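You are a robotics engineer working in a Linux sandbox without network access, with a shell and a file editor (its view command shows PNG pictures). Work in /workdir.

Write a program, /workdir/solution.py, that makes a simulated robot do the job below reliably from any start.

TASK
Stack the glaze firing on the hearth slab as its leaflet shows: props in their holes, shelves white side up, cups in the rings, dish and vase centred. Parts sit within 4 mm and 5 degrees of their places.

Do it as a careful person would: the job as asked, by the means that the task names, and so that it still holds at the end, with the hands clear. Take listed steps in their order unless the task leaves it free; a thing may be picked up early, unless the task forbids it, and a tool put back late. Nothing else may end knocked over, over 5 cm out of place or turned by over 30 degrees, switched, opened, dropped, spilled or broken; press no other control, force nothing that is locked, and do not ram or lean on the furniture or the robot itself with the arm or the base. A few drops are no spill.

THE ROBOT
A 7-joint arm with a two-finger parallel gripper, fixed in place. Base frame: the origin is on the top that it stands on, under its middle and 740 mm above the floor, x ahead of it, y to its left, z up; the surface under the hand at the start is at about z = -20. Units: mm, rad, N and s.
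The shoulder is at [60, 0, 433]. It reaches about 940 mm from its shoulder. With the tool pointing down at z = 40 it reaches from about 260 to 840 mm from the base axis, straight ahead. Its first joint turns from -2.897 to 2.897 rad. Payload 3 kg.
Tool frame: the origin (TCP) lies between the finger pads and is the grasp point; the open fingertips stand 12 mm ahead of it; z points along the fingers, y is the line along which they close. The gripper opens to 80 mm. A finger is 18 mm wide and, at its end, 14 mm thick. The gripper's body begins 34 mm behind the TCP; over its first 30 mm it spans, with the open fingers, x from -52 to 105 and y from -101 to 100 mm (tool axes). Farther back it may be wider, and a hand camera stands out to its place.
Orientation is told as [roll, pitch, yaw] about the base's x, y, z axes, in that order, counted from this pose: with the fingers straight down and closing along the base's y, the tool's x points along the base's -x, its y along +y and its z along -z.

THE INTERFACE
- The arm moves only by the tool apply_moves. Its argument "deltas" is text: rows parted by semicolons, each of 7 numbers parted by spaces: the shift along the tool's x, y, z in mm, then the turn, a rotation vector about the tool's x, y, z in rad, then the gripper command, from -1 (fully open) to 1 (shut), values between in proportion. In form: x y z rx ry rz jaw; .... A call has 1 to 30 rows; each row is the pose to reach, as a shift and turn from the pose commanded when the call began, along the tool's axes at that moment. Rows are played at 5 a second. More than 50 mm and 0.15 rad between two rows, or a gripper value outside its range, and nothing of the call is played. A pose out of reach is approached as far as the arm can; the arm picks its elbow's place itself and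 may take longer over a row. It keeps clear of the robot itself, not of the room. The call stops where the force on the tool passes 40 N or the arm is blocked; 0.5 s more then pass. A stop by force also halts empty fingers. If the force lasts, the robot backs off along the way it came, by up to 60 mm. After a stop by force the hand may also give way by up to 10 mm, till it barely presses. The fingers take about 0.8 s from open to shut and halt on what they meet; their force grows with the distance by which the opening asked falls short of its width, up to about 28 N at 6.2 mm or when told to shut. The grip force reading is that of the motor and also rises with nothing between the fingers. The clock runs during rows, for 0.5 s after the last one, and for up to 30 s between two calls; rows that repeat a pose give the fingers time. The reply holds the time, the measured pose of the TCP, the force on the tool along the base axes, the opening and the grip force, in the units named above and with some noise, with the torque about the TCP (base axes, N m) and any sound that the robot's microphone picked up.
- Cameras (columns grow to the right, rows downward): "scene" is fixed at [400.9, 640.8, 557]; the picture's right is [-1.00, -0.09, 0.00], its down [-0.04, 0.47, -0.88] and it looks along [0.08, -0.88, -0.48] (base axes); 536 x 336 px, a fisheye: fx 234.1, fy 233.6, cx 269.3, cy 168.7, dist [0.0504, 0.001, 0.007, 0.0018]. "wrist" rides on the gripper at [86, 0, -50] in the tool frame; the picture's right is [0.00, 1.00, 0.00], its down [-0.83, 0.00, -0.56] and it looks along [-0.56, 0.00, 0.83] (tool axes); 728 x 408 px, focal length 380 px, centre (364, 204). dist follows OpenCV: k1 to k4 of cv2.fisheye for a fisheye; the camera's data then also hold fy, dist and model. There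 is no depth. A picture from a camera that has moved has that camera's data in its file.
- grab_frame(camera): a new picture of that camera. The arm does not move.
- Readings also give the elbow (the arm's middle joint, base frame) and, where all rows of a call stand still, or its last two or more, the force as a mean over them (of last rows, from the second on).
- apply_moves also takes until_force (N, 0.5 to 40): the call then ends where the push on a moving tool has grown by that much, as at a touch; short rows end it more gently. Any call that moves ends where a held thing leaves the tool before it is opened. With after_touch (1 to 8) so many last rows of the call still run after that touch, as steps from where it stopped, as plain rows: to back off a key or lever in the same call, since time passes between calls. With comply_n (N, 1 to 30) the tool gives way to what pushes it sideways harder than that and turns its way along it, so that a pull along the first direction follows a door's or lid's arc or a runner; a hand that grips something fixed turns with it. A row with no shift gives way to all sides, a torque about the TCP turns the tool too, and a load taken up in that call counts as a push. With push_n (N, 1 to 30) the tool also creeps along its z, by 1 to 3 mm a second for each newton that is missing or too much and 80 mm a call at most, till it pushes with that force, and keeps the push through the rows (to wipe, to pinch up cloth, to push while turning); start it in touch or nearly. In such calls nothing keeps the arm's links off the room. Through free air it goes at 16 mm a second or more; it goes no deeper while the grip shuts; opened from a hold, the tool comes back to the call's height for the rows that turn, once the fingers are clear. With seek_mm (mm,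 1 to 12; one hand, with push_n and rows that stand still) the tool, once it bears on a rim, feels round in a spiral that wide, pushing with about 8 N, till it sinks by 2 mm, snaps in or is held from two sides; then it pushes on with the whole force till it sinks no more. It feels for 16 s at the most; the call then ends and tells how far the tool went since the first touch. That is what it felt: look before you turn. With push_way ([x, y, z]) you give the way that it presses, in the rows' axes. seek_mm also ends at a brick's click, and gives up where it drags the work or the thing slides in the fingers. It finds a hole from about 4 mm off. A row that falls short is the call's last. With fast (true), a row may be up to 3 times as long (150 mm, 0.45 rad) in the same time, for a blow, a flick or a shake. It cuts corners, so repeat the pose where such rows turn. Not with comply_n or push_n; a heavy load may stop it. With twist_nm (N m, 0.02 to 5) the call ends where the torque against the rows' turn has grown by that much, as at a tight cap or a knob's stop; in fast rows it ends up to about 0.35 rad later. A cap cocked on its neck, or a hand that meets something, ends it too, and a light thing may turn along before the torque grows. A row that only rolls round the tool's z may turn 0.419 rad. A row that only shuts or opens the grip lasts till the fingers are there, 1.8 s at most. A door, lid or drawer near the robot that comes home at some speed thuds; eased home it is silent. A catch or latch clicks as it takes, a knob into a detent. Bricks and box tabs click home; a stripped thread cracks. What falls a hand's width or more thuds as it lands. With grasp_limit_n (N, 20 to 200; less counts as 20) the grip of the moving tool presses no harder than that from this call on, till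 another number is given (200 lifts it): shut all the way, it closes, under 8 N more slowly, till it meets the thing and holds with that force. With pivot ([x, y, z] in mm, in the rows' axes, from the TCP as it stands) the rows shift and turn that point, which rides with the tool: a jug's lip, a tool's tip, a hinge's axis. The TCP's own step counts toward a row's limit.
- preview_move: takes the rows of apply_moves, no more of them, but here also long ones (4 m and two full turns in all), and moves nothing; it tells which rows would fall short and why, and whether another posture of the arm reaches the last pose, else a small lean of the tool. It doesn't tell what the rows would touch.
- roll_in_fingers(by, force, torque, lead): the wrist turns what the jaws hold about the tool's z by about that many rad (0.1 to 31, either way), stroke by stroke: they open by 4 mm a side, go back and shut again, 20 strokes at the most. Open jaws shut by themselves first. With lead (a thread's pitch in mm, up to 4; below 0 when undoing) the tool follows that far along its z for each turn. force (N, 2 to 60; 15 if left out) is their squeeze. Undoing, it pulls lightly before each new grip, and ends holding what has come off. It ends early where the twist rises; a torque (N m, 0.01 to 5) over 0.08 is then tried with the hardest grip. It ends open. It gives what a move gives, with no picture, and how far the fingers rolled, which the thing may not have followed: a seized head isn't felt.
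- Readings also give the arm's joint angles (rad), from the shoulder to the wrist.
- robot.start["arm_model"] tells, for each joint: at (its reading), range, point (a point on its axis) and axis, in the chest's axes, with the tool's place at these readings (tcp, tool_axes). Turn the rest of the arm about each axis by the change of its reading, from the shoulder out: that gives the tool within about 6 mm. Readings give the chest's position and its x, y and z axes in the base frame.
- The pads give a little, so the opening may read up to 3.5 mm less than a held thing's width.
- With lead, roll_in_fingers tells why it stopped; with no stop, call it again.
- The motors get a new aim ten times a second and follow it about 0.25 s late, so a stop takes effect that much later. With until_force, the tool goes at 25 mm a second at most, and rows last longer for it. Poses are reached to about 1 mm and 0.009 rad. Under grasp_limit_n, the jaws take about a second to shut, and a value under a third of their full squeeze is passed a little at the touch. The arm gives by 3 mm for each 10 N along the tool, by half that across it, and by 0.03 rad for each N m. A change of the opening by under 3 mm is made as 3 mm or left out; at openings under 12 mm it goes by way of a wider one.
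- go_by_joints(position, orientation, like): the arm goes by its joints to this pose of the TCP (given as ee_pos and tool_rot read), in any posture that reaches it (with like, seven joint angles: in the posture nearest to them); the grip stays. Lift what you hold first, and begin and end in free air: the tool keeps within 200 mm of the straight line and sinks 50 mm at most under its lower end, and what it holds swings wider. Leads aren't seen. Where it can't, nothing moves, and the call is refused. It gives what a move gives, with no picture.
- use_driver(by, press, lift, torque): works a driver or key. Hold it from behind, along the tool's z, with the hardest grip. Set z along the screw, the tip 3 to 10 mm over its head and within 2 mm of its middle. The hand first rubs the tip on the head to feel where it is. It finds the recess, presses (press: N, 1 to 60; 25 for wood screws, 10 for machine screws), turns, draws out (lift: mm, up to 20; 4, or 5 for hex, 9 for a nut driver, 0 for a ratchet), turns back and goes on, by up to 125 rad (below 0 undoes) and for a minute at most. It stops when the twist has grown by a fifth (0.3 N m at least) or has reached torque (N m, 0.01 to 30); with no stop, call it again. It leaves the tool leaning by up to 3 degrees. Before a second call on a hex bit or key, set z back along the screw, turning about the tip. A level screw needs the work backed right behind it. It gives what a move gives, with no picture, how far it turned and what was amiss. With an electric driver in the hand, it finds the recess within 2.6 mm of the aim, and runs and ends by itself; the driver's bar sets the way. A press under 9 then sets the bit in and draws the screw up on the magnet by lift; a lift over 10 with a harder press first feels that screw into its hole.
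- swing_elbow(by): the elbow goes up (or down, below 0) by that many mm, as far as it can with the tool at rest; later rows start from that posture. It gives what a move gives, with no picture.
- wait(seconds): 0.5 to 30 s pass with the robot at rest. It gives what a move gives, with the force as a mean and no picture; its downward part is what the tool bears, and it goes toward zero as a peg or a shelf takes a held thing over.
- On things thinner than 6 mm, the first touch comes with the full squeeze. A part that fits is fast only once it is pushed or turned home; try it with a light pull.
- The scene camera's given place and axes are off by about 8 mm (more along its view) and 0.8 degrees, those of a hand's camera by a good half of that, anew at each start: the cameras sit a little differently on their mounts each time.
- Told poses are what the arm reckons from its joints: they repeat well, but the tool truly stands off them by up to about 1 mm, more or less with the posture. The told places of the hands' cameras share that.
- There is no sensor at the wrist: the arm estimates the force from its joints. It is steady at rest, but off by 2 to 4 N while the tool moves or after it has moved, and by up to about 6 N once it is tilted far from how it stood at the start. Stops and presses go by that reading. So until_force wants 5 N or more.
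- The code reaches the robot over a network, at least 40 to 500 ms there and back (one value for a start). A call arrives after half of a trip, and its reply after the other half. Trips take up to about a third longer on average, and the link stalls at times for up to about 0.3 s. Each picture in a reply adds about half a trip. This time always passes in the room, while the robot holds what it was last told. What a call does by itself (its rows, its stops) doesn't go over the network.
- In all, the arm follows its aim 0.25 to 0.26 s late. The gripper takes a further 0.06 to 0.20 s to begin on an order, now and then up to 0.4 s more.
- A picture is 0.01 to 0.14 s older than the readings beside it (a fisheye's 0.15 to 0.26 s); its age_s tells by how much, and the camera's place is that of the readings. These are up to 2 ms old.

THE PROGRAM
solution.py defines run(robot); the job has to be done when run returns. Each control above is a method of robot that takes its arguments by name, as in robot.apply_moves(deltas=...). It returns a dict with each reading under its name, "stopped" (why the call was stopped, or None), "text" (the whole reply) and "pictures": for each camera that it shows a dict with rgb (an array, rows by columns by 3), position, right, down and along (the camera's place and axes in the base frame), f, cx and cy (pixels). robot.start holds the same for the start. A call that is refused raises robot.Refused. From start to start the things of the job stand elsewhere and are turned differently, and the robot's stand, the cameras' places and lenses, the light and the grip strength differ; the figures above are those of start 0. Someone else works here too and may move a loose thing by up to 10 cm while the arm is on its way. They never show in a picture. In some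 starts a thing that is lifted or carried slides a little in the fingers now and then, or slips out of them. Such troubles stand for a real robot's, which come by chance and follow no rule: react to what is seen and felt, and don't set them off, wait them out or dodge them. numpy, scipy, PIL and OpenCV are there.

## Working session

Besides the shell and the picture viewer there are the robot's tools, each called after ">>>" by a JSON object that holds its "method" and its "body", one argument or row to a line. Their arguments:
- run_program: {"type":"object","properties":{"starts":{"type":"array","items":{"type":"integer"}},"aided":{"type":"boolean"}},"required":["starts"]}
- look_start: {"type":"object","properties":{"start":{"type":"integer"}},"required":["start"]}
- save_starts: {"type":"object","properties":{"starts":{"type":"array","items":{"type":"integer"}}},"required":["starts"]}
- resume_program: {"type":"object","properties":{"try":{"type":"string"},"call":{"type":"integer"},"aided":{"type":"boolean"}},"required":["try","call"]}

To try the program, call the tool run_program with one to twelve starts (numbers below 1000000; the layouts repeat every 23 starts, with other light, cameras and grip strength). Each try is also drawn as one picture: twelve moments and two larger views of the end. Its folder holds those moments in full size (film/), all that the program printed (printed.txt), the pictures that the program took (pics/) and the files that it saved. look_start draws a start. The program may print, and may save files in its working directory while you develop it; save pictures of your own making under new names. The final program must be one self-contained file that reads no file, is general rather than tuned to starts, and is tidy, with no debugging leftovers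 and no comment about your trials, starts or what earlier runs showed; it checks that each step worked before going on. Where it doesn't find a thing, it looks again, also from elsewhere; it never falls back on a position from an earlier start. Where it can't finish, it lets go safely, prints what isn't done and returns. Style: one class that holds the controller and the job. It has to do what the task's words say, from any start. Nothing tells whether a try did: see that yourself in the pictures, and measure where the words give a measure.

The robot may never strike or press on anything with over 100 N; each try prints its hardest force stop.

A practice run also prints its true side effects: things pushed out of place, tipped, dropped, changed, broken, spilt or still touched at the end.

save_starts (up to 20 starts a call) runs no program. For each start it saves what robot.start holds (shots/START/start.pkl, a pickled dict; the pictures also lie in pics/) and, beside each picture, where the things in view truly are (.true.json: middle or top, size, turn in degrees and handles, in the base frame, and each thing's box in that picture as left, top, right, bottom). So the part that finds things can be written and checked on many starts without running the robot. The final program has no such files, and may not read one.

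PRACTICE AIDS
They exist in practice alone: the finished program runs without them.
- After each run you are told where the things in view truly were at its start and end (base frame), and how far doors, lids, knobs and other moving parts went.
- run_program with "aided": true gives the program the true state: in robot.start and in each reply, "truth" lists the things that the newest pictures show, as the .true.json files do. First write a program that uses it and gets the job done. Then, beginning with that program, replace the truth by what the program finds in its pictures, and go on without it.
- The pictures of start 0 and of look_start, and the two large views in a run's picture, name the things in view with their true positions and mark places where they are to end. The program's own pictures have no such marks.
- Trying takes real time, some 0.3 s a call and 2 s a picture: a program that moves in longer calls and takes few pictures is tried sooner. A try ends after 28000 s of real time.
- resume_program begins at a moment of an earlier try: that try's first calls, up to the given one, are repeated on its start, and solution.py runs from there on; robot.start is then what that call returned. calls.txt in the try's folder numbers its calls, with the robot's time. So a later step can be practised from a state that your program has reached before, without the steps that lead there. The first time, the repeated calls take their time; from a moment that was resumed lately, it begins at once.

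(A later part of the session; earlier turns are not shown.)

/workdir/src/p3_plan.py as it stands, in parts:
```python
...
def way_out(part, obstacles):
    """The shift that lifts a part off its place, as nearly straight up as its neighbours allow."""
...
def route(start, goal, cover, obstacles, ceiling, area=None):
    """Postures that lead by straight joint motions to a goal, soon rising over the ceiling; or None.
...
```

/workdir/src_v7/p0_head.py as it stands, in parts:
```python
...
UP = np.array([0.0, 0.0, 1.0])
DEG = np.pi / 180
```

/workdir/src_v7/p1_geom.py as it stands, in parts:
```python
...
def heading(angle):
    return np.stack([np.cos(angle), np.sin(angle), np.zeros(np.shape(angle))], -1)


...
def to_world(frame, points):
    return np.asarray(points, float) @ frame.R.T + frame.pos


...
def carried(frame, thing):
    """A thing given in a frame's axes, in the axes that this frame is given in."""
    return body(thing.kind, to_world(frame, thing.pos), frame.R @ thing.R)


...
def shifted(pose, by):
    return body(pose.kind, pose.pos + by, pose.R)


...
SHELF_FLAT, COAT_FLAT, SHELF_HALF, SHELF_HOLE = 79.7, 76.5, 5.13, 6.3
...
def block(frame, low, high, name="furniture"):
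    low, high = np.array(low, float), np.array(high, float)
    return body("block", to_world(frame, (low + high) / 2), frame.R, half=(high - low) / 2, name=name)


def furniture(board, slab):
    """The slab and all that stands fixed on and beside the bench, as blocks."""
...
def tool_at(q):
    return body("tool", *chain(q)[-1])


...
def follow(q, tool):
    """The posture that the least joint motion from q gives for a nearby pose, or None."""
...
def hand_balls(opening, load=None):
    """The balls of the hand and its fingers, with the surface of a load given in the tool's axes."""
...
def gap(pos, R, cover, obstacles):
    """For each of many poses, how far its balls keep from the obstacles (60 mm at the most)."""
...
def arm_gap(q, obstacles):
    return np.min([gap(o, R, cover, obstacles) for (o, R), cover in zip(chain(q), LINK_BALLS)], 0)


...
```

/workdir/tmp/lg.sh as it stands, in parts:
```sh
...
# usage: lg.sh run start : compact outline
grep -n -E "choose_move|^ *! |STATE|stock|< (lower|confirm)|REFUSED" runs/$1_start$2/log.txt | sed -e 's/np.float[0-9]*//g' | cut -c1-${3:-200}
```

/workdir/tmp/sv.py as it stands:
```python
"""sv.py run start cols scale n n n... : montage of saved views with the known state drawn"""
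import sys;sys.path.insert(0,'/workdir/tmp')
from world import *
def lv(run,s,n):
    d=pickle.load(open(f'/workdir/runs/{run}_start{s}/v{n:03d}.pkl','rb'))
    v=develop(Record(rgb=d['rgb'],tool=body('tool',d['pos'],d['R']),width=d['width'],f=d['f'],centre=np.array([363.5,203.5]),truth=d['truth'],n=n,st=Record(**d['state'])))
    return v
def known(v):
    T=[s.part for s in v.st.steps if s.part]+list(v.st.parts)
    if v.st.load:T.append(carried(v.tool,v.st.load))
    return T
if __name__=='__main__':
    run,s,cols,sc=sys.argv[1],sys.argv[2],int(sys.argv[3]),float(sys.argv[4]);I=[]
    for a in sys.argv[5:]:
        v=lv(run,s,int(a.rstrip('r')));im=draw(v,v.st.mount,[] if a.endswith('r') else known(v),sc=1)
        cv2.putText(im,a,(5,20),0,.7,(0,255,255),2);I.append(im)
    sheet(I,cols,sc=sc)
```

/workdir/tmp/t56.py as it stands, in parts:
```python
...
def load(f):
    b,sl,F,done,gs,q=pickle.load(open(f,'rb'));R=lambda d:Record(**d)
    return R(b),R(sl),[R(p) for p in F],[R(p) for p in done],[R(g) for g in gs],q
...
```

>>> {"method": "run_program", "body": {
  "starts": [118,119,126,127,128,129,130,131,132,133,134,136],
  "aided": true
}}

```text
start 118: the program ran to its end; ended at 2002 s after 875 calls; force stops 1, the hardest at 40 N; side effects: none; picture: runs/029_start118/film.png
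truly, at the start (base frame, mm): tall kiln prop middle [353.0, 525.0, 31.0], turned -151.0 degrees; tall kiln prop middle [478.0, 462.0, 31.0], turned 27.0 degrees; tall kiln prop middle [598.0, 468.0, 31.0], turned 74.0 degrees; glazed sake cup middle [656.0, 108.0, 12.0], turned 71.0 degrees; glazed sake cup middle [452.0, 194.0, 12.0], turned -45.0 degrees; glazed sake cup middle [714.0, 282.0, 12.0], turned 142.0 degrees; kiln shelf middle [302.0, 493.0, 71.0], turned 141.0 degrees; short kiln prop middle [280.0, 621.0, 19.0], turned -151.0 degrees; short kiln prop middle [546.0, 577.0, -5.0], turned -39.0 degrees; short kiln prop middle [342.0, 746.0, -7.0], turned 45.0 degrees; glazed salt dish middle [767.0, 181.0, 7.0], turned -46.0 degrees; kiln shelf middle [242.0, 432.0, 71.0], turned 141.0 degrees; glazed posy vase middle [711.0, 18.0, 33.0], turned -47.0 degrees; leaflet middle [181.0, 280.0, 113.0], turned 135.0 degrees; cream twine cone middle [-69.0, 515.0, 48.0], turned 135.0 degrees
truly, at the end (base frame, mm): tall kiln prop middle [522.0, 387.0, 52.0], turned -176.0 degrees; tall kiln prop middle [493.0, 280.0, 52.0], turned 12.0 degrees; glazed sake cup middle [570.0, 358.0, 37.0], turned -3.0 degrees; glazed sake cup middle [493.0, 337.0, 37.0], turned -10.0 degrees; kiln shelf middle [310.0, 502.0, 72.0], turned 136.0 degrees; short kiln prop middle [280.0, 621.0, 19.0], turned -151.0 degrees; short kiln prop middle [546.0, 578.0, -5.0], turned -40.0 degrees; glazed salt dish middle [766.0, 181.0, 7.0], turned -46.0 degrees; kiln shelf middle [538.0, 324.0, 92.0], turned -105.0 degrees; glazed posy vase middle [711.0, 17.0, 33.0], turned -47.0 degrees; label feeder middle [54.0, 645.0, 18.0], turned 135.0 degrees; leaflet middle [181.0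, 280.0, 113.0], turned 135.0 degrees; cream twine cone middle [-69.0, 515.0, 48.0], turned 135.0 degrees; kiln board middle [537.0, 325.0, 1.0], turned 135.0 degrees; hearth slab middle [534.0, 322.0, 5.0], turned 135.0 degrees
truly, parts that move: eyelet press lever turns from 0 (shut) to 75 (open) degrees: -0 at the start, -0 to -0 on the way, -0 at the end
Looking again: the arm did not get to the short prop.
Looking again: the arm did not get to the short prop.
Looking again: the arm did not get to the short prop.
Looking again: the arm did not get to the short prop.
Looking again: the arm did not get to the short prop.
Looking again: the arm did not get to the short prop.
Looking again: the arm did not get to the short prop.
Stopped: dev limit. Not in place: short prop, short prop, short prop, dish, shelf, vase.
t 2001.5 calls 875 cpu 914

start 119: the program ran to its end; ended at 896 s after 478 calls; force stops 0; side effects: none; picture: runs/029_start119/film.png
truly, at the start (base frame, mm): tall kiln prop middle [586.0, 552.0, -7.0], turned 73.0 degrees; tall kiln prop middle [418.0, 392.0, 31.0], turned -118.0 degrees; tall kiln prop middle [333.0, 541.0, 31.0], turned -169.0 degrees; glazed sake cup middle [718.0, 175.0, 12.0], turned -140.0 degrees; glazed sake cup middle [808.0, 233.0, 12.0], turned -51.0 degrees; glazed sake cup middle [622.0, 114.0, 12.0], turned -47.0 degrees; kiln shelf middle [302.0, 493.0, 71.0], turned 141.0 degrees; short kiln prop middle [669.0, 404.0, 19.0], turned 0.0 degrees; short kiln prop middle [562.0, 479.0, 19.0], turned 72.0 degrees; short kiln prop middle [458.0, 435.0, 19.0], turned 108.0 degrees; glazed salt dish middle [822.0, 47.0, 7.0], turned -78.0 degrees; kiln shelf middle [242.0, 432.0,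 71.0], turned 141.0 degrees; glazed posy vase middle [735.0, 275.0, 33.0], turned 53.0 degrees; leaflet middle [504.0, -27.0, 113.0], turned 135.0 degrees; hearth slab middle [534.0, 322.0, 5.0], turned 135.0 degrees; kiln board middle [537.0, 325.0, 1.0], turned 135.0 degrees
truly, at the end (base frame, mm): tall kiln prop middle [521.0, 387.0, 52.0], turned 166.0 degrees; glazed sake cup middle [493.0, 338.0, 37.0], turned 18.0 degrees; kiln shelf middle [537.0, 326.0, 147.0], turned 135.0 degrees; short kiln prop middle [599.0, 309.0, 120.0], turned -5.0 degrees; short kiln prop middle [522.0, 387.0, 120.0], turned 67.0 degrees; short kiln prop middle [493.0, 280.0, 120.0], turned 94.0 degrees; kiln shelf middle [538.0, 325.0, 92.0], turned -105.0 degrees; glazed posy vase middle [537.0, 326.0, 193.0], turned 64.0 degrees; hearth slab middle [534.0, 322.0, 5.0], turned 135.0 degrees; kiln board middle [537.0, 325.0, 1.0], turned 135.0 degrees
truly, parts that move: eyelet press lever turns from 0 (shut) to 75 (open) degrees: -0 at the start, -0 to -0 on the way, -0 at the end
Looking again: the hand met something on its way to the cup.
The firing is stacked.
t 895.6 calls 478 cpu 534

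start 126: the program ran to its end; ended at 1677 s after 817 calls; force stops 0; side effects: none; picture: runs/029_start126/film.png
truly, at the start (base frame, mm): tall kiln prop middle [586.0, 257.0, 31.0], turned -170.0 degrees; tall kiln prop middle [646.0, 486.0, 31.0], turned -100.0 degrees; tall kiln prop middle [457.0, 515.0, 31.0], turned 48.0 degrees; glazed sake cup middle [677.0, 334.0, 12.0], turned 79.0 degrees; glazed sake cup middle [752.0, 380.0, 12.0], turned 136.0 degrees; glazed sake cup middle [875.0, 108.0, 0.0], turned -129.0 degrees; kiln shelf middle [302.0, 563.0, 71.0], turned 141.0 degrees; short kiln prop middle [508.0, 551.0, 19.0], turned 146.0 degrees; short kiln prop middle [552.0, 571.0, 19.0], turned -136.0 degrees; short kiln prop middle [378.0, 732.0, 21.0], turned 135.0 degrees; glazed salt dish middle [728.0, 146.0, 7.0], turned -98.0 degrees; kiln shelf middle [242.0, 503.0, 71.0], turned 141.0 degrees; glazed posy vase middle [673.0, 65.0, 33.0], turned 2.0 degrees; leaflet middle [181.0, 351.0, 113.0], turned 135.0 degrees; hearth slab middle [534.0, 392.0, 5.0], turned 135.0 degrees; kiln board middle [537.0, 396.0, 1.0], turned 135.0 degrees
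truly, at the end (base frame, mm): tall kiln prop middle [492.0, 351.0, 52.0], turned -154.0 degrees; tall kiln prop middle [522.0, 457.0, 52.0], turned 43.0 degrees; glazed sake cup middle [493.0, 408.0, 37.0], turned -177.0 degrees; kiln shelf middle [311.0, 572.0, 72.0], turned 135.0 degrees; short kiln prop middle [491.0, 351.0, 120.0], turned 131.0 degrees; short kiln prop middle [599.0, 379.0, 120.0], turned -151.0 degrees; short kiln prop middle [521.0, 458.0, 120.0], turned 110.0 degrees; glazed salt dish middle [537.0, 396.0, 112.0], turned -63.0 degrees; kiln shelf middle [537.0, 396.0, 92.0], turned -105.0 degrees; glazed posy vase middle [673.0, 65.0, 33.0], turned 2.0 degrees; shipping label middle [81.0, 742.0, 55.0], turned 135.0 degrees; fern stamp middle [196.0, 794.0, -8.0], turned 131.0 degrees; leaflet middle [181.0, 351.0, 113.0], turned 135.0 degrees; label feeder middle [54.0, 716.0, 18.0], turned 135.0 degrees; pastel box middle [274.0, 872.0, -9.0], turned -137.0 degrees; relief ink tin middle [136.0, 854.0, -2.0], turned 135.0 degrees
truly, parts that move: eyelet press lever turns from 0 (shut) to 75 (open) degrees: -0 at the start, -0 to -0 on the way, -0 at the end
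Looking again: the shelf is not where it was.
Looking again: there is no way to bring a shelf to its place.
Looking again: there is no way to bring a shelf to its place.
Looking again: there is no way to bring a shelf to its place.
Stopped: dev limit. Not in place: shelf, vase.
t 1677.0 calls 817 cpu 805

start 127: the program ran to its end; ended at 1063 s after 505 calls; force stops 0; side effects: none; picture: runs/029_start127/film.png
truly, at the start (base frame, mm): tall kiln prop middle [383.0, 374.0, 5.0], turned 135.0 degrees; tall kiln prop middle [645.0, 439.0, -7.0], turned 134.0 degrees; tall kiln prop middle [446.0, 653.0, -7.0], turned -47.0 degrees; glazed sake cup middle [822.0, -84.0, 0.0], turned -139.0 degrees; glazed sake cup middle [803.0, 152.0, 12.0], turned -96.0 degrees; glazed sake cup middle [895.0, 56.0, 12.0], turned -76.0 degrees; kiln shelf middle [302.0, 422.0, 71.0], turned 141.0 degrees; short kiln prop middle [420.0, 181.0, 19.0], turned -157.0 degrees; short kiln prop middle [551.0, 442.0, 19.0], turned -54.0 degrees; short kiln prop middle [258.0, 598.0, -7.0], turned -136.0 degrees; glazed salt dish middle [705.0, -89.0, 7.0], turned -172.0 degrees; kiln shelf middle [242.0, 362.0, 71.0], turned 141.0 degrees; glazed posy vase middle [595.0, 27.0, 33.0], turned 101.0 degrees; hearth slab middle [534.0, 251.0, 5.0], turned 135.0 degrees; leaflet middle [484.0, -114.0, 113.0], turned 134.0 degrees; kiln board middle [537.0, 254.0, 1.0], turned 135.0 degrees
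truly, at the end (base frame, mm): tall kiln prop middle [521.0, 317.0, 52.0], turned -19.0 degrees; glazed sake cup middle [493.0, 267.0, 37.0], turned -100.0 degrees; glazed sake cup middle [570.0, 287.0, 37.0], turned 149.0 degrees; kiln shelf middle [537.0, 255.0, 147.0], turned 135.0 degrees; short kiln prop middle [600.0, 238.0, 120.0], turned -151.0 degrees; short kiln prop middle [521.0, 317.0, 120.0], turned -59.0 degrees; short kiln prop middle [492.0, 209.0, 120.0], turned -121.0 degrees; kiln shelf middle [538.0, 254.0, 92.0], turned -105.0 degrees; glazed posy vase middle [537.0, 254.0, 193.0], turned 126.0 degrees; hearth slab middle [534.0, 251.0, 5.0], turned 135.0 degrees; kiln board middle [537.0, 254.0, 1.0], turned 135.0 degrees
truly, parts that move: bag sealer arm turns from 0 (shut) to 20 (open) degrees: -0 at the start, -0 to -0 on the way, -0 at the end
The firing is stacked.
t 1062.1 calls 505 cpu 346

start 128: the program ran to its end; ended at 895 s after 453 calls; force stops 0; side effects: none; picture: runs/029_start128/film.png
truly, at the start (base frame, mm): tall kiln prop middle [439.0, 409.0, 31.0], turned 46.0 degrees; tall kiln prop middle [562.0, 495.0, 5.0], turned 44.0 degrees; tall kiln prop middle [295.0, 701.0, -5.0], turned -143.0 degrees; glazed sake cup middle [759.0, 170.0, 12.0], turned -158.0 degrees; glazed sake cup middle [680.0, 398.0, 12.0], turned -103.0 degrees; glazed sake cup middle [629.0, 60.0, 12.0], turned -10.0 degrees; kiln shelf middle [302.0, 493.0, 71.0], turned 141.0 degrees; short kiln prop middle [479.0, 450.0, 5.0], turned 45.0 degrees; short kiln prop middle [414.0, 740.0, -7.0], turned -45.0 degrees; short kiln prop middle [631.0, 513.0, -7.0], turned 132.0 degrees; glazed salt dish middle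 [814.0, 20.0, 2.0], turned -107.0 degrees; kiln shelf middle [242.0, 433.0, 71.0], turned 141.0 degrees; glazed posy vase middle [767.0, 313.0, 33.0], turned 156.0 degrees; leaflet middle [181.0, 280.0, 113.0], turned 135.0 degrees; hearth slab middle [534.0, 322.0, 5.0], turned 135.0 degrees; kiln board middle [537.0, 325.0, 1.0], turned 135.0 degrees
truly, at the end (base frame, mm): tall kiln prop middle [521.0, 387.0, 52.0], turned 30.0 degrees; tall kiln prop middle [493.0, 280.0, 52.0], turned 112.0 degrees; glazed sake cup middle [494.0, 338.0, 37.0], turned -69.0 degrees; kiln shelf middle [537.0, 326.0, 147.0], turned 135.0 degrees; short kiln prop middle [599.0, 309.0, 120.0], turned 69.0 degrees; short kiln prop middle [521.0, 387.0, 120.0], turned -19.0 degrees; short kiln prop middle [492.0, 281.0, 120.0], turned -9.0 degrees; kiln shelf middle [537.0, 325.0, 92.0], turned -105.0 degrees; glazed posy vase middle [537.0, 326.0, 193.0], turned 171.0 degrees; hearth slab middle [534.0, 322.0, 5.0], turned 135.0 degrees; kiln board middle [537.0, 325.0, 1.0], turned 135.0 degrees
Looking again: the cup is not where it was.
The firing is stacked.
t 894.7 calls 453 cpu 200

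start 129: the program ran to its end; ended at 966 s after 468 calls; force stops 0; side effects: none; picture: runs/029_start129/film.png
truly, at the start (base frame, mm): tall kiln prop middle [431.0, 139.0, 31.0], turned -52.0 degrees; tall kiln prop middle [521.0, 552.0, -6.0], turned -47.0 degrees; tall kiln prop middle [481.0, 383.0, 31.0], turned -149.0 degrees; glazed sake cup middle [756.0, 218.0, 12.0], turned -103.0 degrees; glazed sake cup middle [785.0, 72.0, 12.0], turned -145.0 degrees; glazed sake cup middle [622.0, 54.0, 12.0], turned -173.0 degrees; kiln shelf middle [302.0, 422.0, 71.0], turned 141.0 degrees; short kiln prop middle [545.0, 510.0, -7.0], turned 135.0 degrees; short kiln prop middle [600.0, 394.0, 19.0], turned -132.0 degrees; short kiln prop middle [613.0, 469.0, -7.0], turned -45.0 degrees; glazed salt dish middle [674.0, 341.0, 7.0], turned -20.0 degrees; kiln shelf middle [242.0, 362.0, 71.0], turned 141.0 degrees; glazed posy vase middle [759.0, -26.0, 33.0], turned -92.0 degrees; leaflet middle [487.0, -104.0, 113.0], turned 137.0 degrees; hearth slab middle [534.0, 251.0, 5.0], turned 135.0 degrees; kiln board middle [537.0, 254.0, 1.0], turned 135.0 degrees
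truly, at the end (base frame, mm): tall kiln prop middle [492.0, 209.0, 52.0], turned -47.0 degrees; tall kiln prop middle [521.0, 317.0, 52.0], turned 71.0 degrees; glazed sake cup middle [494.0, 267.0, 37.0], turned -109.0 degrees; kiln shelf middle [537.0, 254.0, 147.0], turned -105.0 degrees; short kiln prop middle [600.0, 238.0, 120.0], turned -168.0 degrees; short kiln prop middle [521.0, 317.0, 120.0], turned -137.0 degrees; short kiln prop middle [492.0, 209.0, 120.0], turned -178.0 degrees; kiln shelf middle [538.0, 254.0, 92.0], turned -105.0 degrees; glazed posy vase middle [537.0, 254.0, 193.0], turned -58.0 degrees; hearth slab middle [534.0, 251.0, 5.0], turned 135.0 degrees; kiln board middle [537.0, 254.0, 1.0], turned 135.0 degrees
The firing is stacked.
t 965.2 calls 468 cpu 861

start 130: the program ran to its end; ended at 873 s after 495 calls; force stops 0; side effects: none; picture: runs/029_start130/film.png
truly, at the start (base frame, mm): tall kiln prop middle [639.0, 353.0, 31.0], turned -43.0 degrees; tall kiln prop middle [478.0, 399.0, 31.0], turned -142.0 degrees; tall kiln prop middle [286.0, 621.0, -5.0], turned -139.0 degrees; glazed sake cup middle [791.0, 3.0, 12.0], turned -143.0 degrees; glazed sake cup middle [634.0, -4.0, 12.0], turned 27.0 degrees; glazed sake cup middle [820.0, 261.0, 0.0], turned -40.0 degrees; kiln shelf middle [302.0, 422.0, 71.0], turned 141.0 degrees; short kiln prop middle [534.0, 435.0, 19.0], turned 44.0 degrees; short kiln prop middle [400.0, 299.0, 19.0], turned 149.0 degrees; short kiln prop middle [343.0, 659.0, -5.0], turned 38.0 degrees; glazed salt dish middle [793.0, 126.0, 7.0], turned 72.0 degrees; kiln shelf middle [242.0, 362.0, 71.0], turned 141.0 degrees; glazed posy vase middle [680.0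, 159.0, 33.0], turned -143.0 degrees; leaflet middle [181.0, 209.0, 113.0], turned 135.0 degrees; hearth slab middle [534.0, 251.0, 5.0], turned 135.0 degrees; kiln board middle [537.0, 254.0, 1.0], turned 135.0 degrees
truly, at the end (base frame, mm): tall kiln prop middle [521.0, 316.0, 52.0], turned -157.0 degrees; glazed sake cup middle [570.0, 287.0, 37.0], turned -128.0 degrees; glazed sake cup middle [494.0, 266.0, 37.0], turned -52.0 degrees; kiln shelf middle [538.0, 255.0, 147.0], turned 135.0 degrees; short kiln prop middle [600.0, 237.0, 120.0], turned 29.0 degrees; short kiln prop middle [522.0, 316.0, 120.0], turned 165.0 degrees; short kiln prop middle [493.0, 209.0, 120.0], turned 8.0 degrees; kiln shelf middle [539.0, 254.0, 92.0], turned -105.0 degrees; glazed posy vase middle [539.0, 254.0, 193.0], turned -128.0 degrees; hearth slab middle [534.0, 251.0, 5.0], turned 135.0 degrees; kiln board middle [537.0, 254.0, 1.0], turned 135.0 degrees
The firing is stacked.
t 872.5 calls 492 cpu 344

start 131: the program ran to its end; ended at 821 s after 449 calls; force stops 0; side effects: none; picture: runs/029_start131/film.png
truly, at the start (base frame, mm): tall kiln prop middle [443.0, 346.0, 31.0], turned -9.0 degrees; tall kiln prop middle [577.0, 651.0, -7.0], turned -45.0 degrees; tall kiln prop middle [465.0, 475.0, 31.0], turned -49.0 degrees; glazed sake cup middle [815.0, 319.0, 12.0], turned 12.0 degrees; glazed sake cup middle [817.0, 122.0, 12.0], turned 105.0 degrees; kiln shelf middle [373.0, 493.0, 71.0], turned 141.0 degrees; short kiln prop middle [425.0, 528.0, 19.0], turned 66.0 degrees; short kiln prop middle [513.0, 429.0, 19.0], turned -128.0 degrees; short kiln prop middle [542.0, 472.0, 19.0], turned 109.0 degrees;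 glazed salt dish middle [692.0, 183.0, 7.0], turned -108.0 degrees; kiln shelf middle [312.0, 432.0, 71.0], turned 141.0 degrees; glazed posy vase middle [697.0, 68.0, 33.0], turned -27.0 degrees; leaflet middle [252.0, 280.0, 113.0], turned 135.0 degrees; hearth slab middle [605.0, 322.0, 5.0], turned 135.0 degrees; kiln board middle [608.0, 325.0, 1.0], turned 135.0 degrees
truly, at the end (base frame, mm): tall kiln prop middle [562.0, 280.0, 52.0], turned 156.0 degrees; tall kiln prop middle [592.0, 388.0, 52.0], turned -68.0 degrees; glazed sake cup middle [564.0, 338.0, 37.0], turned 88.0 degrees; kiln shelf middle [607.0, 326.0, 147.0], turned 135.0 degrees; short kiln prop middle [591.0, 388.0, 120.0], turned 41.0 degrees; short kiln prop middle [562.0, 281.0, 120.0], turned -132.0 degrees; short kiln prop middle [670.0, 309.0, 120.0], turned 94.0 degrees; kiln shelf middle [607.0, 326.0, 92.0], turned 135.0 degrees; glazed posy vase middle [608.0, 326.0, 193.0], turned -2.0 degrees; hearth slab middle [605.0, 322.0, 5.0], turned 135.0 degrees; kiln board middle [608.0, 325.0, 1.0], turned 135.0 degrees
Looking again: the tall prop slipped out of the fingers.
The firing is stacked.
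t 820.5 calls 449 cpu 182

start 132: the program ran to its end; ended at 912 s after 476 calls; force stops 0; side effects: none; picture: runs/029_start132/film.png
truly, at the start (base frame, mm): tall kiln prop middle [622.0, 531.0, -7.0], turned -49.0 degrees; tall kiln prop middle [384.0, 291.0, 31.0], turned 140.0 degrees; tall kiln prop middle [397.0, 480.0, 31.0], turned 89.0 degrees; glazed sake cup middle [653.0, 146.0, 12.0], turned -140.0 degrees; glazed sake cup middle [851.0, 181.0, 12.0], turned -105.0 degrees; glazed sake cup middle [826.0, 89.0, 12.0], turned -31.0 degrees; kiln shelf middle [302.0, 493.0, 71.0], turned 141.0 degrees; short kiln prop middle [706.0, 278.0, 19.0], turned 63.0 degrees; short kiln prop middle [596.0, 487.0, 19.0], turned 3.0 degrees; short kiln prop middle [300.0, 707.0, -7.0], turned 44.0 degrees; glazed salt dish middle [651.0, 433.0, 7.0], turned -104.0 degrees; kiln shelf middle [242.0, 432.0, 71.0], turned 141.0 degrees; glazed posy vase middle [659.0, 11.0, 33.0], turned -53.0 degrees; hearth slab middle [534.0, 322.0, 5.0], turned 135.0 degrees; kiln board middle [537.0, 325.0, 1.0], turned 135.0 degrees; leaflet middle [181.0, 280.0, 113.0], turned 135.0 degrees
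truly, at the end (base frame, mm): tall kiln prop middle [521.0, 386.0, 52.0], turned 73.0 degrees; glazed sake cup middle [494.0, 337.0, 37.0], turned -55.0 degrees; kiln shelf middle [537.0, 326.0, 147.0], turned 135.0 degrees; short kiln prop middle [599.0, 308.0, 120.0], turned 69.0 degrees; short kiln prop middle [522.0, 387.0, 120.0], turned -3.0 degrees; short kiln prop middle [493.0, 280.0, 120.0], turned -45.0 degrees; kiln shelf middle [538.0, 324.0, 92.0], turned -105.0 degrees; glazed posy vase middle [538.0, 325.0, 193.0], turned -18.0 degrees; hearth slab middle [534.0, 322.0, 5.0], turned 135.0 degrees; kiln board middle [537.0, 325.0, 1.0], turned 135.0 degrees
Looking again: the short prop slipped out of the fingers.
The firing is stacked.
t 911.3 calls 476 cpu 549

start 133: the program ran to its end; ended at 720 s after 427 calls; force stops 0; side effects: none; picture: runs/029_start133/film.png
truly, at the start (base frame, mm): tall kiln prop middle [698.0, 315.0, 31.0], turned -32.0 degrees; tall kiln prop middle [354.0, 242.0, 31.0], turned 170.0 degrees; tall kiln prop middle [269.0, 626.0, -7.0], turned -132.0 degrees; glazed sake cup middle [904.0, 78.0, 12.0], turned 22.0 degrees; glazed sake cup middle [832.0, -11.0, 12.0], turned 155.0 degrees; glazed sake cup middle [771.0, -74.0, 12.0], turned 81.0 degrees; kiln shelf middle [302.0, 422.0, 71.0], turned 141.0 degrees; short kiln prop middle [279.0, 535.0, 19.0], turned 175.0 degrees; short kiln prop middle [520.0, 428.0, 19.0], turned -88.0 degrees; short kiln prop middle [450.0, 623.0, -7.0], turned -44.0 degrees; glazed salt dish middle [742.0, 30.0, 7.0], turned -80.0 degrees; kiln shelf middle [242.0, 362.0, 71.0], turned 141.0 degrees; glazed posy vase middle [774.0, 239.0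, 33.0], turned 91.0 degrees; leaflet middle [181.0, 209.0, 113.0], turned 135.0 degrees; fern stamp middle [196.0, 653.0, -8.0], turned 131.0 degrees
truly, at the end (base frame, mm): tall kiln prop middle [522.0, 316.0, 52.0], turned 165.0 degrees; glazed sake cup middle [571.0, 287.0, 37.0], turned -113.0 degrees; glazed sake cup middle [493.0, 265.0, 37.0], turned -160.0 degrees; kiln shelf middle [538.0, 255.0, 147.0], turned 135.0 degrees; short kiln prop middle [522.0, 316.0, 120.0], turned 140.0 degrees; short kiln prop middle [600.0, 237.0, 120.0], turned -113.0 degrees; short kiln prop middle [493.0, 209.0, 120.0], turned -168.0 degrees; kiln shelf middle [538.0, 254.0, 92.0], turned -105.0 degrees; glazed posy vase middle [538.0, 254.0, 193.0], turned 97.0 degrees; hearth slab middle [534.0, 251.0, 5.0], turned 135.0 degrees; kiln board middle [537.0, 254.0, 1.0], turned 135.0 degrees
The firing is stacked.
t 719.9 calls 427 cpu 205

start 134: the program ran to its end; ended at 1859 s after 919 calls; force stops 0; side effects: kiln prop12 on the floor; picture: runs/029_start134/film.png
truly, at the start (base frame, mm): tall kiln prop middle [400.0, 240.0, 31.0], turned 24.0 degrees; tall kiln prop middle [539.0, 532.0, 31.0], turned -27.0 degrees; tall kiln prop middle [275.0, 606.0, 31.0], turned 137.0 degrees; glazed sake cup middle [805.0, 64.0, 12.0], turned 84.0 degrees; glazed sake cup middle [746.0, 148.0, 12.0], turned -77.0 degrees; glazed sake cup middle [829.0, 330.0, 0.0], turned -40.0 degrees; kiln shelf middle [302.0, 493.0, 71.0], turned 141.0 degrees; short kiln prop middle [431.0, 414.0, 19.0], turned 106.0 degrees; short kiln prop middle [566.0, 487.0, 19.0], turned -6.0 degrees; short kiln prop middle [361.0, 735.0, 0.0], turned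 85.0 degrees; glazed salt dish middle [689.0, 7.0, 7.0], turned -10.0 degrees; kiln shelf middle [242.0, 432.0, 71.0], turned 141.0 degrees; glazed posy vase middle [904.0, 175.0, 33.0], turned 88.0 degrees; leaflet middle [477.0, -49.0, 113.0], turned 132.0 degrees; hearth slab middle [534.0, 322.0, 5.0], turned 135.0 degrees; kiln board middle [537.0, 325.0, 1.0], turned 135.0 degrees
truly, at the end (base frame, mm): tall kiln prop middle [521.0, 387.0, 52.0], turned 102.0 degrees; glazed sake cup middle [493.0, 337.0, 37.0], turned -12.0 degrees; kiln shelf middle [302.0, 492.0, 71.0], turned 141.0 degrees; glazed salt dish middle [689.0, 7.0, 7.0], turned -10.0 degrees; kiln shelf middle [537.0, 325.0, 92.0], turned -105.0 degrees; shipping label middle [81.0, 672.0, 55.0], turned 135.0 degrees; fern stamp middle [196.0, 723.0, -8.0], turned 131.0 degrees; leaflet middle [181.0, 280.0, 113.0], turned 135.0 degrees; label feeder middle [54.0, 645.0, 18.0], turned 135.0 degrees; pastel box middle [274.0, 801.0, -9.0], turned -137.0 degrees; relief ink tin middle [136.0, 783.0, -2.0], turned 135.0 degrees; kiln board middle [537.0, 325.0, 1.0], turned 135.0 degrees; sealing wax box middle [214.0, 861.0, -10.0], turned -132.0 degrees; hearth slab middle [534.0, 322.0, 5.0], turned 135.0 degrees
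Looking again: the short prop is not where it was.
Looking again: there is no way to bring a short prop to its place.
Looking again: there is no way to bring a short prop to its place.
Looking again: there is no way to bring a short prop to its place.
Looking again: there is no way to bring a short prop to its place.
Stopped: dev limit. Not in place: short prop, dish, shelf, vase.
t 1858.7 calls 919 cpu 597

start 136: the program ran to its end; ended at 899 s after 452 calls; force stops 0; side effects: none; picture: runs/029_start136/film.png
truly, at the start (base frame, mm): tall kiln prop middle [515.0, 506.0, 31.0], turned -75.0 degrees; tall kiln prop middle [651.0, 435.0, 31.0], turned 17.0 degrees; tall kiln prop middle [402.0, 424.0, 5.0], turned 137.0 degrees; glazed sake cup middle [671.0, 128.0, 12.0], turned 135.0 degrees; glazed sake cup middle [696.0, 47.0, 12.0], turned 118.0 degrees; glazed sake cup middle [762.0, 144.0, 12.0], turned 136.0 degrees; kiln shelf middle [302.0, 493.0, 71.0], turned 141.0 degrees; short kiln prop middle [563.0, 586.0, -7.0], turned -44.0 degrees; short kiln prop middle [467.0, 679.0, -7.0], turned 131.0 degrees; short kiln prop middle [287.0, 634.0, 19.0], turned -13.0 degrees; glazed salt dish middle [729.0, 375.0, 3.0], turned -87.0 degrees; kiln shelf middle [242.0, 432.0, 71.0], turned 141.0 degrees; glazed posy vase middle [892.0, 190.0, 33.0], turned 166.0 degrees; leaflet middle [480.0, -43.0, 113.0], turned 134.0 degrees; hearth slab middle [534.0, 322.0, 5.0], turned 135.0 degrees; kiln board middle [537.0, 325.0, 1.0], turned 135.0 degrees
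truly, at the end (base frame, mm): tall kiln prop middle [493.0, 280.0, 52.0], turned 12.0 degrees; tall kiln prop middle [521.0, 388.0, 52.0], turned 40.0 degrees; glazed sake cup middle [494.0, 337.0, 37.0], turned -170.0 degrees; kiln shelf middle [537.0, 325.0, 147.0], turned 135.0 degrees; short kiln prop middle [492.0, 281.0, 120.0], turned -96.0 degrees; short kiln prop middle [600.0, 309.0, 120.0], turned 22.0 degrees; short kiln prop middle [521.0, 387.0, 120.0], turned -156.0 degrees; kiln shelf middle [537.0, 325.0, 92.0], turned -105.0 degrees; glazed posy vase middle [537.0, 327.0, 193.0], turned -169.0 degrees; hearth slab middle [534.0, 322.0, 5.0], turned 135.0 degrees; kiln board middle [537.0, 325.0, 1.0], turned 135.0 degrees
Looking again: the short prop is not where it was.
The firing is stacked.
t 898.8 calls 452 cpu 252
```

```bash
cd /workdir; f=runs/029_start118/log.txt; n=$(grep -n "did not get" $f | head -1 | cut -d: -f1); sed -n "$((n-24)),$((n+22))p" $f | sed -e 's/np.float[0-9]*//g' | grep -v "match\|wait" | cut -c1-200; echo; grep -n "force\|blocked" $f | grep -v moves | cut -c1-220
```

```text
      pic v59
      #256 t481.4 joints [231.1 455.7 256.1] w79.9 F [ 0.6  1.2 -1. ]  dq0.05 
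      pic v60
      #259 t486.0 joints [354.1 478.6 264.8] w79.9 F [-0.3  0.3  0.2]  dq0.03 
      pic v61
  < look_round [v59 v60 v61]
   stock slab slab[537.7 325.2  17. ][0. 0. 1.] placed [('tall', '[-0.6 -0.1  0. ]t0'), ('tall', '[ 0.5 -0.4  0. ]t0'), ('tall', '[-0.9 -0.   0. ]t0'), ('cup', '[0.2 0.1 0.5]t0'), ('cup', '[-0.5 -0.3 
      short[280.2 620.8  18.5][0. 0. 1.] s0.92 True [ 0.2 -0.2 -0.5]t0
      short[342.2 745.7  -6.7][-0.71  0.71 -0.  ] s0.87 True [ 0.2 -0.3  0.3]t90
      short[546.1 577.   -5.1][ 0.72  0.69 -0.08] s0.79 True [ 0.1  0.  -0.1]t94
      dish[766.7 180.8   7. ][0. 0. 1.] s0.88 True [ 0.7 -0.2  0. ]t0
      vase[710.7  17.3  33. ][0. 0. 1.] s0.89 True [-0.3 -0.7  0. ]t0
STATE 261 cpu 145
    . choose_move move short[546.1 577.   -5.1][ 0.72  0.69 -0.08] -> short[492.4 279.9 119.5][0. 0. 1.] cost 2.9 lean 50 6.5s
> take move short[546.1 577.   -5.1][ 0.72  0.69 -0.08] -> short[492.4 279.9 119.5][0. 0. 1.] cost 2.9 lean 50
      #262 t510.3 moves1 [354.4 478.7 265. ] w40.0 F [-0.5  1.  -0.8]   
      #263 t513.6 joints [501.3 551.   74. ] w40.0 F [ 0.7  0.  -1.3] the arm was blocked (forearm on something outside); the commanded pose is now the measured one dq0.21 
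 ! take Setback('the arm did not get to the short prop')
> rise
      #264 t519.2 moves7 [501.5 549.8 192.8] w40.0 F [ 1.8  1.2 -1.3]   
> look_round [546.14 577.03  -5.12] 320
      #265 t520.7 moves1 [501.5 549.9 192.8] w79.9 F [ 1.8  1.2 -1.3]   
      #266 t523.0 joints [468.5 598.  215. ] w79.9 F [1.3 0.2 0.5]  dq0.01 
      pic v62
      #269 t530.2 joints [448.2 540.9 199.3] w79.9 F [ 0.9  0.1 -0.3]  dq0.01 
      pic v63
      #272 t534.7 joints [596.1 539.  215.1] w79.9 F [ 0.2  0.9 -0.4]  dq0.04 
      pic v64
< look_round [v62 v63 v64]
> search [v62 v63 v64]

583:      #263 t513.6 joints [501.3 551.   74. ] w40.0 F [ 0.7  0.  -1.3] the arm was blocked (forearm on something outside); the commanded pose is now the measured one dq0.21 
737:      #351 t727.6 joints [512.5 574.5  99.9] w40.0 F [2.9 1.5 0.2] the arm was blocked (forearm on something outside); the commanded pose is now the measured one dq0.13 
891:      #439 t943.9 joints [511.2 574.2  98.3] w40.0 F [ 1.2  1.4 -0.8] the arm was blocked (forearm on something outside); the commanded pose is now the measured one dq0.18 
1045:      #527 t1161.8 joints [510.9 574.3  97.2] w40.0 F [ 0.9  1.5 -0.3] the force on the tool passed its limit at 40 N (the readings are from after the stop); the commanded pose is now the measured one dq0.15 
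1199:      #615 t1381.6 joints [512.5 573.4  96.9] w40.0 F [ 3.7  0.  -1.1] the arm was blocked (forearm on something outside); the commanded pose is now the measured one dq0.13 
1353:      #703 t1601.5 joints [513.9 573.8 100.1] w40.0 F [ 1.3  0.2 -0.3] the arm was blocked (forearm on something outside); the commanded pose is now the measured one dq0.16 
1507:      #791 t1820.6 joints [511.1 575.2  99. ] w40.0 F [ 2.8 -0.2 -1.9] the arm was blocked (forearm on something outside); the commanded pose is now the measured one dq0.16 
```

```bash
cd /workdir; f=runs/029_start118/log.txt; grep -n "stock\|  shelf\[\|match shelf\|choose_move\|> search" $f | awk -F: '$1<600' | tail -22 | sed -e 's/np.float[0-9]*//g; s/placed \[.*\] missing/missing/' | cut -c1-160; echo; f=runs/029_start126/log.txt;  grep -n "stock\|  shelf\[\|match shelf\|choose_move\| ! " $f | sed -e 's/np.float[0-9]*//g; s/placed \[.*\] missing/missing/' | cut -c1-140 | grep -v "match shelf.*t0$" | sed -n '8,50p'
```

```text
144:    . choose_move move tall[598.5 468.   31. ][0. 0. 1.] -> tall[599.5 308.6  52. ][0. 0. 1.] cost 0.4 lean 0 10.6s
196:    . choose_move move tall[353.1 525.5  31. ][0. 0. 1.] -> tall[521.1 387.   52. ][0. 0. 1.] cost 0.8 lean 10 2.1s
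252:    . choose_move move cup[452.  194.4  12.5][0. 0. 1.] -> cup[493.2 337.1  37.5][0. 0. 1.] cost 0.4 lean 0 1.5s
314:    . choose_move move cup[713.8 281.9  12.5][0. 0. 1.] -> cup[549.5 280.7  37.5][0. 0. 1.] cost 0.6 lean 0 10.6s
377:    . choose_move move cup[655.7 108.   12.5][0. 0. 1.] -> cup[570.2 357.7  37.5][0. 0. 1.] cost 0.6 lean 0 7.2s
441: > search [v48 v49 v50]
452:    . match shelf [-0.2  0.2 -0.1] n121 s0.98 [-0.3 -0.1  0.5]t80
453:    . match shelf [-0.1  0.1 -0. ] n75 s0.97 [-0.3  0.7  0.6]t80
456:   stock slab slab[537.7 325.2  17. ][0. 0. 1.] missing {}
457:      shelf[302.  492.7  71.6][0.7  0.7  0.17] s0.90 True [-0.  -0.3  0.6]t80
458:      shelf[241.8 432.6  71.6][0.7  0.7  0.17] s0.88 True [-0.2  0.6  0.6]t80
465:    . choose_move move shelf[241.8 432.6  71.6][0.7  0.7  0.17] -> shelf[537.7 325.2  92. ][0. 0. 1.] cost 5.7 lean 90 2.2s
472:    . match shelf [-0.3  0.1 -0. ] n61 s1.00 [-0.5  0.7  0.6]t80
478:    . match shelf [ 0.3 -0.6 -0. ] n130 s0.87 [ 0.1 -0.   0.6]t80
542: > search [v56 v57 v58]
547:    . match shelf [ 0.6 -0.6  0.1] n672 s0.96 [0.2 0.6 0.1]t0
548:    . match shelf [ 0.1 -0.2 -0.1] n42 s0.42 [-7.9 -8.4 -0.5]t90
551:   stock slab slab[537.7 325.2  17. ][0. 0. 1.] missing {}
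552:      shelf[302.  492.7  71.6][0.7  0.7  0.17] s0.00 False [-8.  -8.3 -0.4]t90
573:   stock slab slab[537.7 325.2  17. ][0. 0. 1.] missing {'shelf': 1}
580:    . choose_move move short[546.1 577.   -5.1][ 0.72  0.69 -0.08] -> short[492.4 279.9 119.5][0. 0. 1.] cost 2.9 lean 50 6.5s
599:> search [v62 v63 v64]

313:   stock slab slab[536.7 395.2  17. ][0. 0. 1.] missing {}
314:      shelf[301.2 562.5  71.5][0.7  0.7  0.17] s0.91 True [-0.8 -0.5  0.5]t80
315:      shelf[241.2 502.3  71.8][0.7  0.7  0.16] s0.88 True [-0.8 -0.7  0.8]t80
325:    . choose_move move cup[601.5 180.9  13. ][-0.89  0.46  0.03] -> cup[548.6 350.8  37.5][0. 0. 1.] cost 5.9 lean 60 22.5s
388:    . choose_move move cup[676.  333.8  12.5][0. 0. 1.] -> cup[492.2 407.1  37.5][0. 0. 1.] cost 0.7 lean 0 8.9s
450:    . choose_move move cup[750.7 379.2  12.5][0. 0. 1.] -> cup[569.2 427.8  37.5][0. 0. 1.] cost 1.0 lean 10 5.1s
526:    . match shelf [ 0.1  0.1 -0.2] n40 s1.00 [-0.8 -0.4  0.3]t80
529:   stock slab slab[536.7 395.2  17. ][0. 0. 1.] missing {}
530:      shelf[301.2 562.5  71.5][0.7  0.7  0.17] s0.91 True [-0.8 -0.5  0.5]t80
531:      shelf[241.2 502.3  71.8][0.7  0.7  0.16] s0.88 True [-0.8 -0.7  0.8]t80
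538:    . choose_move move shelf[241.2 502.3  71.8][0.7  0.7  0.16] -> shelf[536.7 395.2  92. ][0. 0. 1.] cost 5.8 lean 90 1.6s
545:    . match shelf [ 0.1 -0.4 -0. ] n59 s0.93 [-0.6 -1.1  0.8]t80
551:    . match shelf [ 0.3 -0.4  0. ] n118 s0.98 [-0.5 -1.1  0.9]t80
608:    . match shelf [-0.3  0.3  0.3] n25 s0.71 [-10.2  -9.2  -0.2]t90
612:   stock slab slab[536.7 395.2  17. ][0. 0. 1.] missing {}
613:      shelf[301.2 562.5  71.5][0.7  0.7  0.17] s0.91 True [-9.8 -9.5 -0.5]t90
620:    . choose_move move short[507.  550.6  18.5][0. 0. 1.] -> short[491.5 349.9 119.5][0. 0. 1.] cost 1.1 lean 10 5.2s
673:    . choose_move move short[550.8 570.4  18.5][0. 0. 1.] -> short[598.5 378.7 119.5][0. 0. 1.] cost 0.5 lean 0 3.2s
724:    . choose_move move short[377.5 730.7  20.4][0. 0. 1.] -> short[520.1 457.  119.5][0. 0. 1.] cost 0.8 lean 10 3.6s
778:    . choose_move move dish[726.9 145.9   7. ][0. 0. 1.] -> dish[536.7 395.2 112. ][0. 0. 1.] cost 0.7 lean 0 4.1s
851:    . match shelf [ 0.2  0.  -0. ] n28 s0.63 [-9.6 -9.4 -0.5]t90
852:   stock slab slab[536.7 395.2  17. ][0. 0. 1.] missing {}
853:      shelf[301.2 562.5  71.5][0.7  0.7  0.17] s0.91 True [-9.8 -9.5 -0.5]t90
856:    . choose_move move shelf[301.2 562.5  71.5][0.7  0.7  0.17] -> shelf[536.7 395.2 147. ][0. 0. 1.] cost 2.2 lean 90 1.2s
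863:    . match shelf [0.2 0.2 0. ] n58 s0.25 [-9.7 -9.3 -0.5]t90
864: ! take Setback('the shelf is not where it was')
886:    . match shelf [-0.7  1.7 -0.6] n352 s0.15 [-10.5  -7.8  -1. ]t90
887:   stock slab slab[536.7 395.2  17. ][0. 0. 1.] missing {'shelf': 1}
951:   stock slab slab[536.7 395.2  17. ][0. 0. 1.] missing {'shelf': 1}
996:   stock slab slab[536.7 395.2  17. ][0. 0. 1.] missing {'shelf': 1}
999:    . choose_move None 0.0s
1066:   stock slab slab[536.7 395.2  17. ][0. 0. 1.] missing {'shelf': 1}
1111:   stock slab slab[536.7 395.2  17. ][0. 0. 1.] missing {'shelf': 1}
1176:   stock slab slab[536.7 395.2  17. ][0. 0. 1.] missing {'shelf': 1}
1179:    . choose_move None 0.0s
1247:   stock slab slab[536.7 395.2  17. ][0. 0. 1.] missing {'shelf': 1}
1292:   stock slab slab[536.7 395.2  17. ][0. 0. 1.] missing {'shelf': 1}
1357:   stock slab slab[536.7 395.2  17. ][0. 0. 1.] missing {'shelf': 1}
1360:    . choose_move None 0.0s
1428:   stock slab slab[536.7 395.2  17. ][0. 0. 1.] missing {'shelf': 1}
1473:   stock slab slab[536.7 395.2  17. ][0. 0. 1.] missing {'shelf': 1}
1538:   stock slab slab[536.7 395.2  17. ][0. 0. 1.] missing {'shelf': 1}
```

```bash
cd /workdir; export OMP_NUM_THREADS=1; sed -n '479,492p' runs/029_start118/log.txt | cut -c1-150; echo; sed -n '553,562p' runs/029_start126/log.txt | cut -c1-150; echo old; grep -n -A8 "> put move shelf" runs/028_start118/log.txt | head -9 | cut -c1-150
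cat > tmp/t90.py <<'E'
import sys,re;sys.path.insert(0,'/workdir/tmp')
from sv import *
def dense(thing):
    c=SHELF_FLAT/0.866*heading((30+60*np.arange(7))*DEG)
    rim=np.concatenate([np.linspace(a,b,30)[:-1] for a,b in zip(c,c[1:])])
    return to_world(thing,np.concatenate([rim*k+s*SHELF_HALF*UP for s in(1,-1) for k in(1,.9,.8,.6)]))
for run,s in [a.split(':') for a in sys.argv[1:]]:
    prev=None
    for n in range(30,80):
        v=lv(run,s,n);st=v.st
        if st.load is not None and st.load.kind=='shelf':break
        prev=st
    q0=follow(prev.q,shifted(tool_at(prev.q),way_out(carried(prev.tool,st.load),[])))
    obs=furniture(st.board,st.slab)+[x.part for x in st.steps if x.part]+st.parts
    other=[p for p in st.parts if p.kind=='shelf']
    args=(q0,st.q,hand_balls(st.width,st.load),obs,block(st.board,[-480,-260,-60],[500,180,85]))
    for area in (block(st.board,[-370,-130,-60],[370,130,2000]),None):
        way=route(*args,area);W=[q0,*way]
        print(run,s,'area' if area else 'plain',[tool_at(q).pos.round() for q in W])
        for a,b in zip(W,W[1:]):
            q=np.linspace(a,b,40);T=tool_at(q)
            g=gap(T.pos,T.R,hand_balls(st.width),other);l=gap(T.pos,T.R,np.pad(dense(st.load),((0,0),(0,1))),other);ar=arm_gap(q,other)
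            print('    hand %.0f@%d load %.0f@%d arm %.0f@%d  all %.0f'%(g.min(),g.argmin(),l.min(),l.argmin(),ar.min(),ar.argmin(),gap(T.pos,T.R,args[2],obs).min()),'dq',(b-a).round(2))
E
python3 tmp/t90.py 029:118 029:126
```

```text
 < sighted_shift [ 0.31 -0.59 -0.03]
      #222 t419.2 moves1 [234.8 425.2 128.7] w10.1 F [0.8 0.8 0.5]   
      #223 t420.9 moves4 [233.8 424.7 143.1] w10.1 F [-0.5  0.1  3.2]   
      #224 t422.6 moves4 [225.6 417.1 197. ] w10.1 F [ 1.2  1.1 -4.4]   
> put move shelf[241.8 432.6  71.6][0.7  0.7  0.17] -> shelf[537.7 325.2  92. ][0. 0. 1.] cost 5.7 lean 90 True
 > lower stand tool[576.8 286.  111.7][-0.7   0.7  -0.16] q[ 0.17  1.22  0.03  1.24  0.97  1.79 -1.  ] open68 True
      #225 t424.9 joints [263.4 417.4 275.7] w10.1 F [ 1.1  1.5 -4.6]  dq0.03 
      #226 t430.9 joints [543.6 318.8 262.7] w10.1 F [ 2.6  1.4 -3.1]  dq0.01 
      #227 t432.6 joints [576.4 285.7 147. ] w10.1 F [ 2.8  1.4 -3.4]  dq0.01 
      #228 t433.9 wait [576.6 286.1 147.1] w10.1 F [ 2.5  1.6 -3.6]   
      pic v53
    . fit_held_shelf shelf[525.9 337.3 135.4][-0.11  0.11  0.99] 1.8s
   load shelf[-0.3 -0.2 73. ][0. 1. 0.] change [15.06  0.  ] err [0.9 1.3 0.4]t9
  > stack_shift v53 [536.49 326.32 102.72]

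      #252 t479.3 moves1 [234.6 495.5 128.7] w10.0 F [0.2 0.5 1.3]   
      #253 t480.8 moves4 [232.8 494.3 140.6] w10.0 F [ 2.9  2.6 -3.7]   
      #254 t482.4 moves5 [225.7 487.1 199.2] w10.0 F [-0.8  1.9 -4.1]   
> put move shelf[241.2 502.3  71.8][0.7  0.7  0.16] -> shelf[536.7 395.2  92. ][0. 0. 1.] cost 5.8 lean 90 True
 > lower stand tool[575.8 356.1 111.7][-0.7   0.7  -0.16] q[ 0.24  1.27  0.07  1.15  1.02  1.73 -0.92] open68 True
      #255 t484.6 joints [261.1 484.7 273.9] w10.0 F [ 0.6  1.9 -2.6]  dq0.03 
      #256 t489.8 joints [540.2 385.2 306.8] w10.0 F [-1.   1.5 -2.8]  dq0.02 
      #257 t491.4 joints [576.5 355.4 146.1] w10.0 F [-0.6  1.2 -2.5]  dq0.04 
      #258 t492.5 wait [576.2 355.7 146.3] w10.0 F [-0.6  1.5 -2.7]   
      pic v60
old
485:> put move shelf[241.9 432.4  71.5][0.7  0.7  0.17] -> shelf[537.7 325.1  92. ][0. 0. 1.] cost 5.7 lean 90 True
486- > lower stand tool[576.8 285.9 111.7][-0.7   0.7  -0.16] q[ 0.17  1.22  0.03  1.24  0.97  1.79 -1.  ] open68 True
487-      #227 t425.1 joints [ 90.5 556.2 334.6] w10.1 F [ 1.3  1.7 -4.1]  dq0.10 
488-      #228 t430.4 joints [622.8 288.4 316.3] w10.1 F [ 3.3  1.9 -3.9]  dq0.03 
489-      #229 t432.2 joints [576.7 286.7 146.9] w10.1 F [ 3.2  1.3 -2.8]  dq0.00 
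490-      #230 t433.4 wait [576.7 286.7 147. ] w10.1 F [ 3.3  1.3 -2.9]   
491-      pic v53
492-    . fit_held_shelf shelf[536.4 327.5 137.8][-0.11  0.11  0.99] 1.2s
493-   load shelf[-0.6 -0.1 58.1][0. 1. 0.] change [0.98 0.01] err [ 0.4  0.5 -0.2]t9
029 118 area [array([227., 418., 198.]), array([264., 418., 277.]), array([544., 319., 263.]), array([577., 286., 148.])]
    hand 60@0 load 42@39 arm 60@0  all 40 dq [ 0.13 -0.26 -0.31 -0.09 -0.51  0.35  0.18]
    hand 60@0 load 32@4 arm 60@0  all 33 dq [-1.79  0.78  0.94 -0.98  1.06  1.25 -2.58]
    hand 60@0 load 60@0 arm 60@0  all 34 dq [-0.14  0.36  0.07 -0.26  0.05  0.04 -0.32]
029 118 plain [array([227., 418., 198.]), array([ 90., 558., 335.]), array([623., 288., 317.]), array([577., 286., 148.])]
    hand 60@0 load 31@19 arm 60@0  all 31 dq [ 0.12 -0.18  0.14 -0.19  0.09  0.   -0.28]
    hand 60@0 load 50@17 arm 60@0  all 50 dq [-1.81  0.58  0.48 -0.93  0.34  1.38 -2.22]
    hand 60@0 load 60@0 arm 60@0  all 35 dq [-0.12  0.49  0.08 -0.2   0.18  0.25 -0.22]
029 126 area [array([226., 487., 198.]), array([261., 485., 272.]), array([539., 387., 306.]), array([576., 356., 147.])]
    hand 60@0 load 48@39 arm 60@0  all 39 dq [ 0.03 -0.16 -0.15 -0.08 -0.19  0.3  -0.05]
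    hand 60@0 load 43@5 arm 60@0  all 45 dq [-1.57  0.54  0.76 -0.83  0.82  1.14 -2.31]
    hand 60@0 load 60@0 arm 60@0  all 34 dq [-0.11  0.44  0.05 -0.29  0.03  0.01 -0.37]
029 126 plain [array([226., 487., 198.]), array([ 63., 619., 355.]), array([623., 362., 322.]), array([576., 356., 147.])]
    hand 60@0 load 42@17 arm 60@0  all 39 dq [ 0.14 -0.19  0.14 -0.18  0.09 -0.01 -0.28]
    hand 60@0 load 43@17 arm 60@0  all 43 dq [-1.68  0.53  0.45 -0.82  0.38  1.22 -2.22]
    hand 60@0 load 60@0 arm 60@0  all 35 dq [-0.11  0.48  0.08 -0.19  0.18  0.24 -0.22]
```

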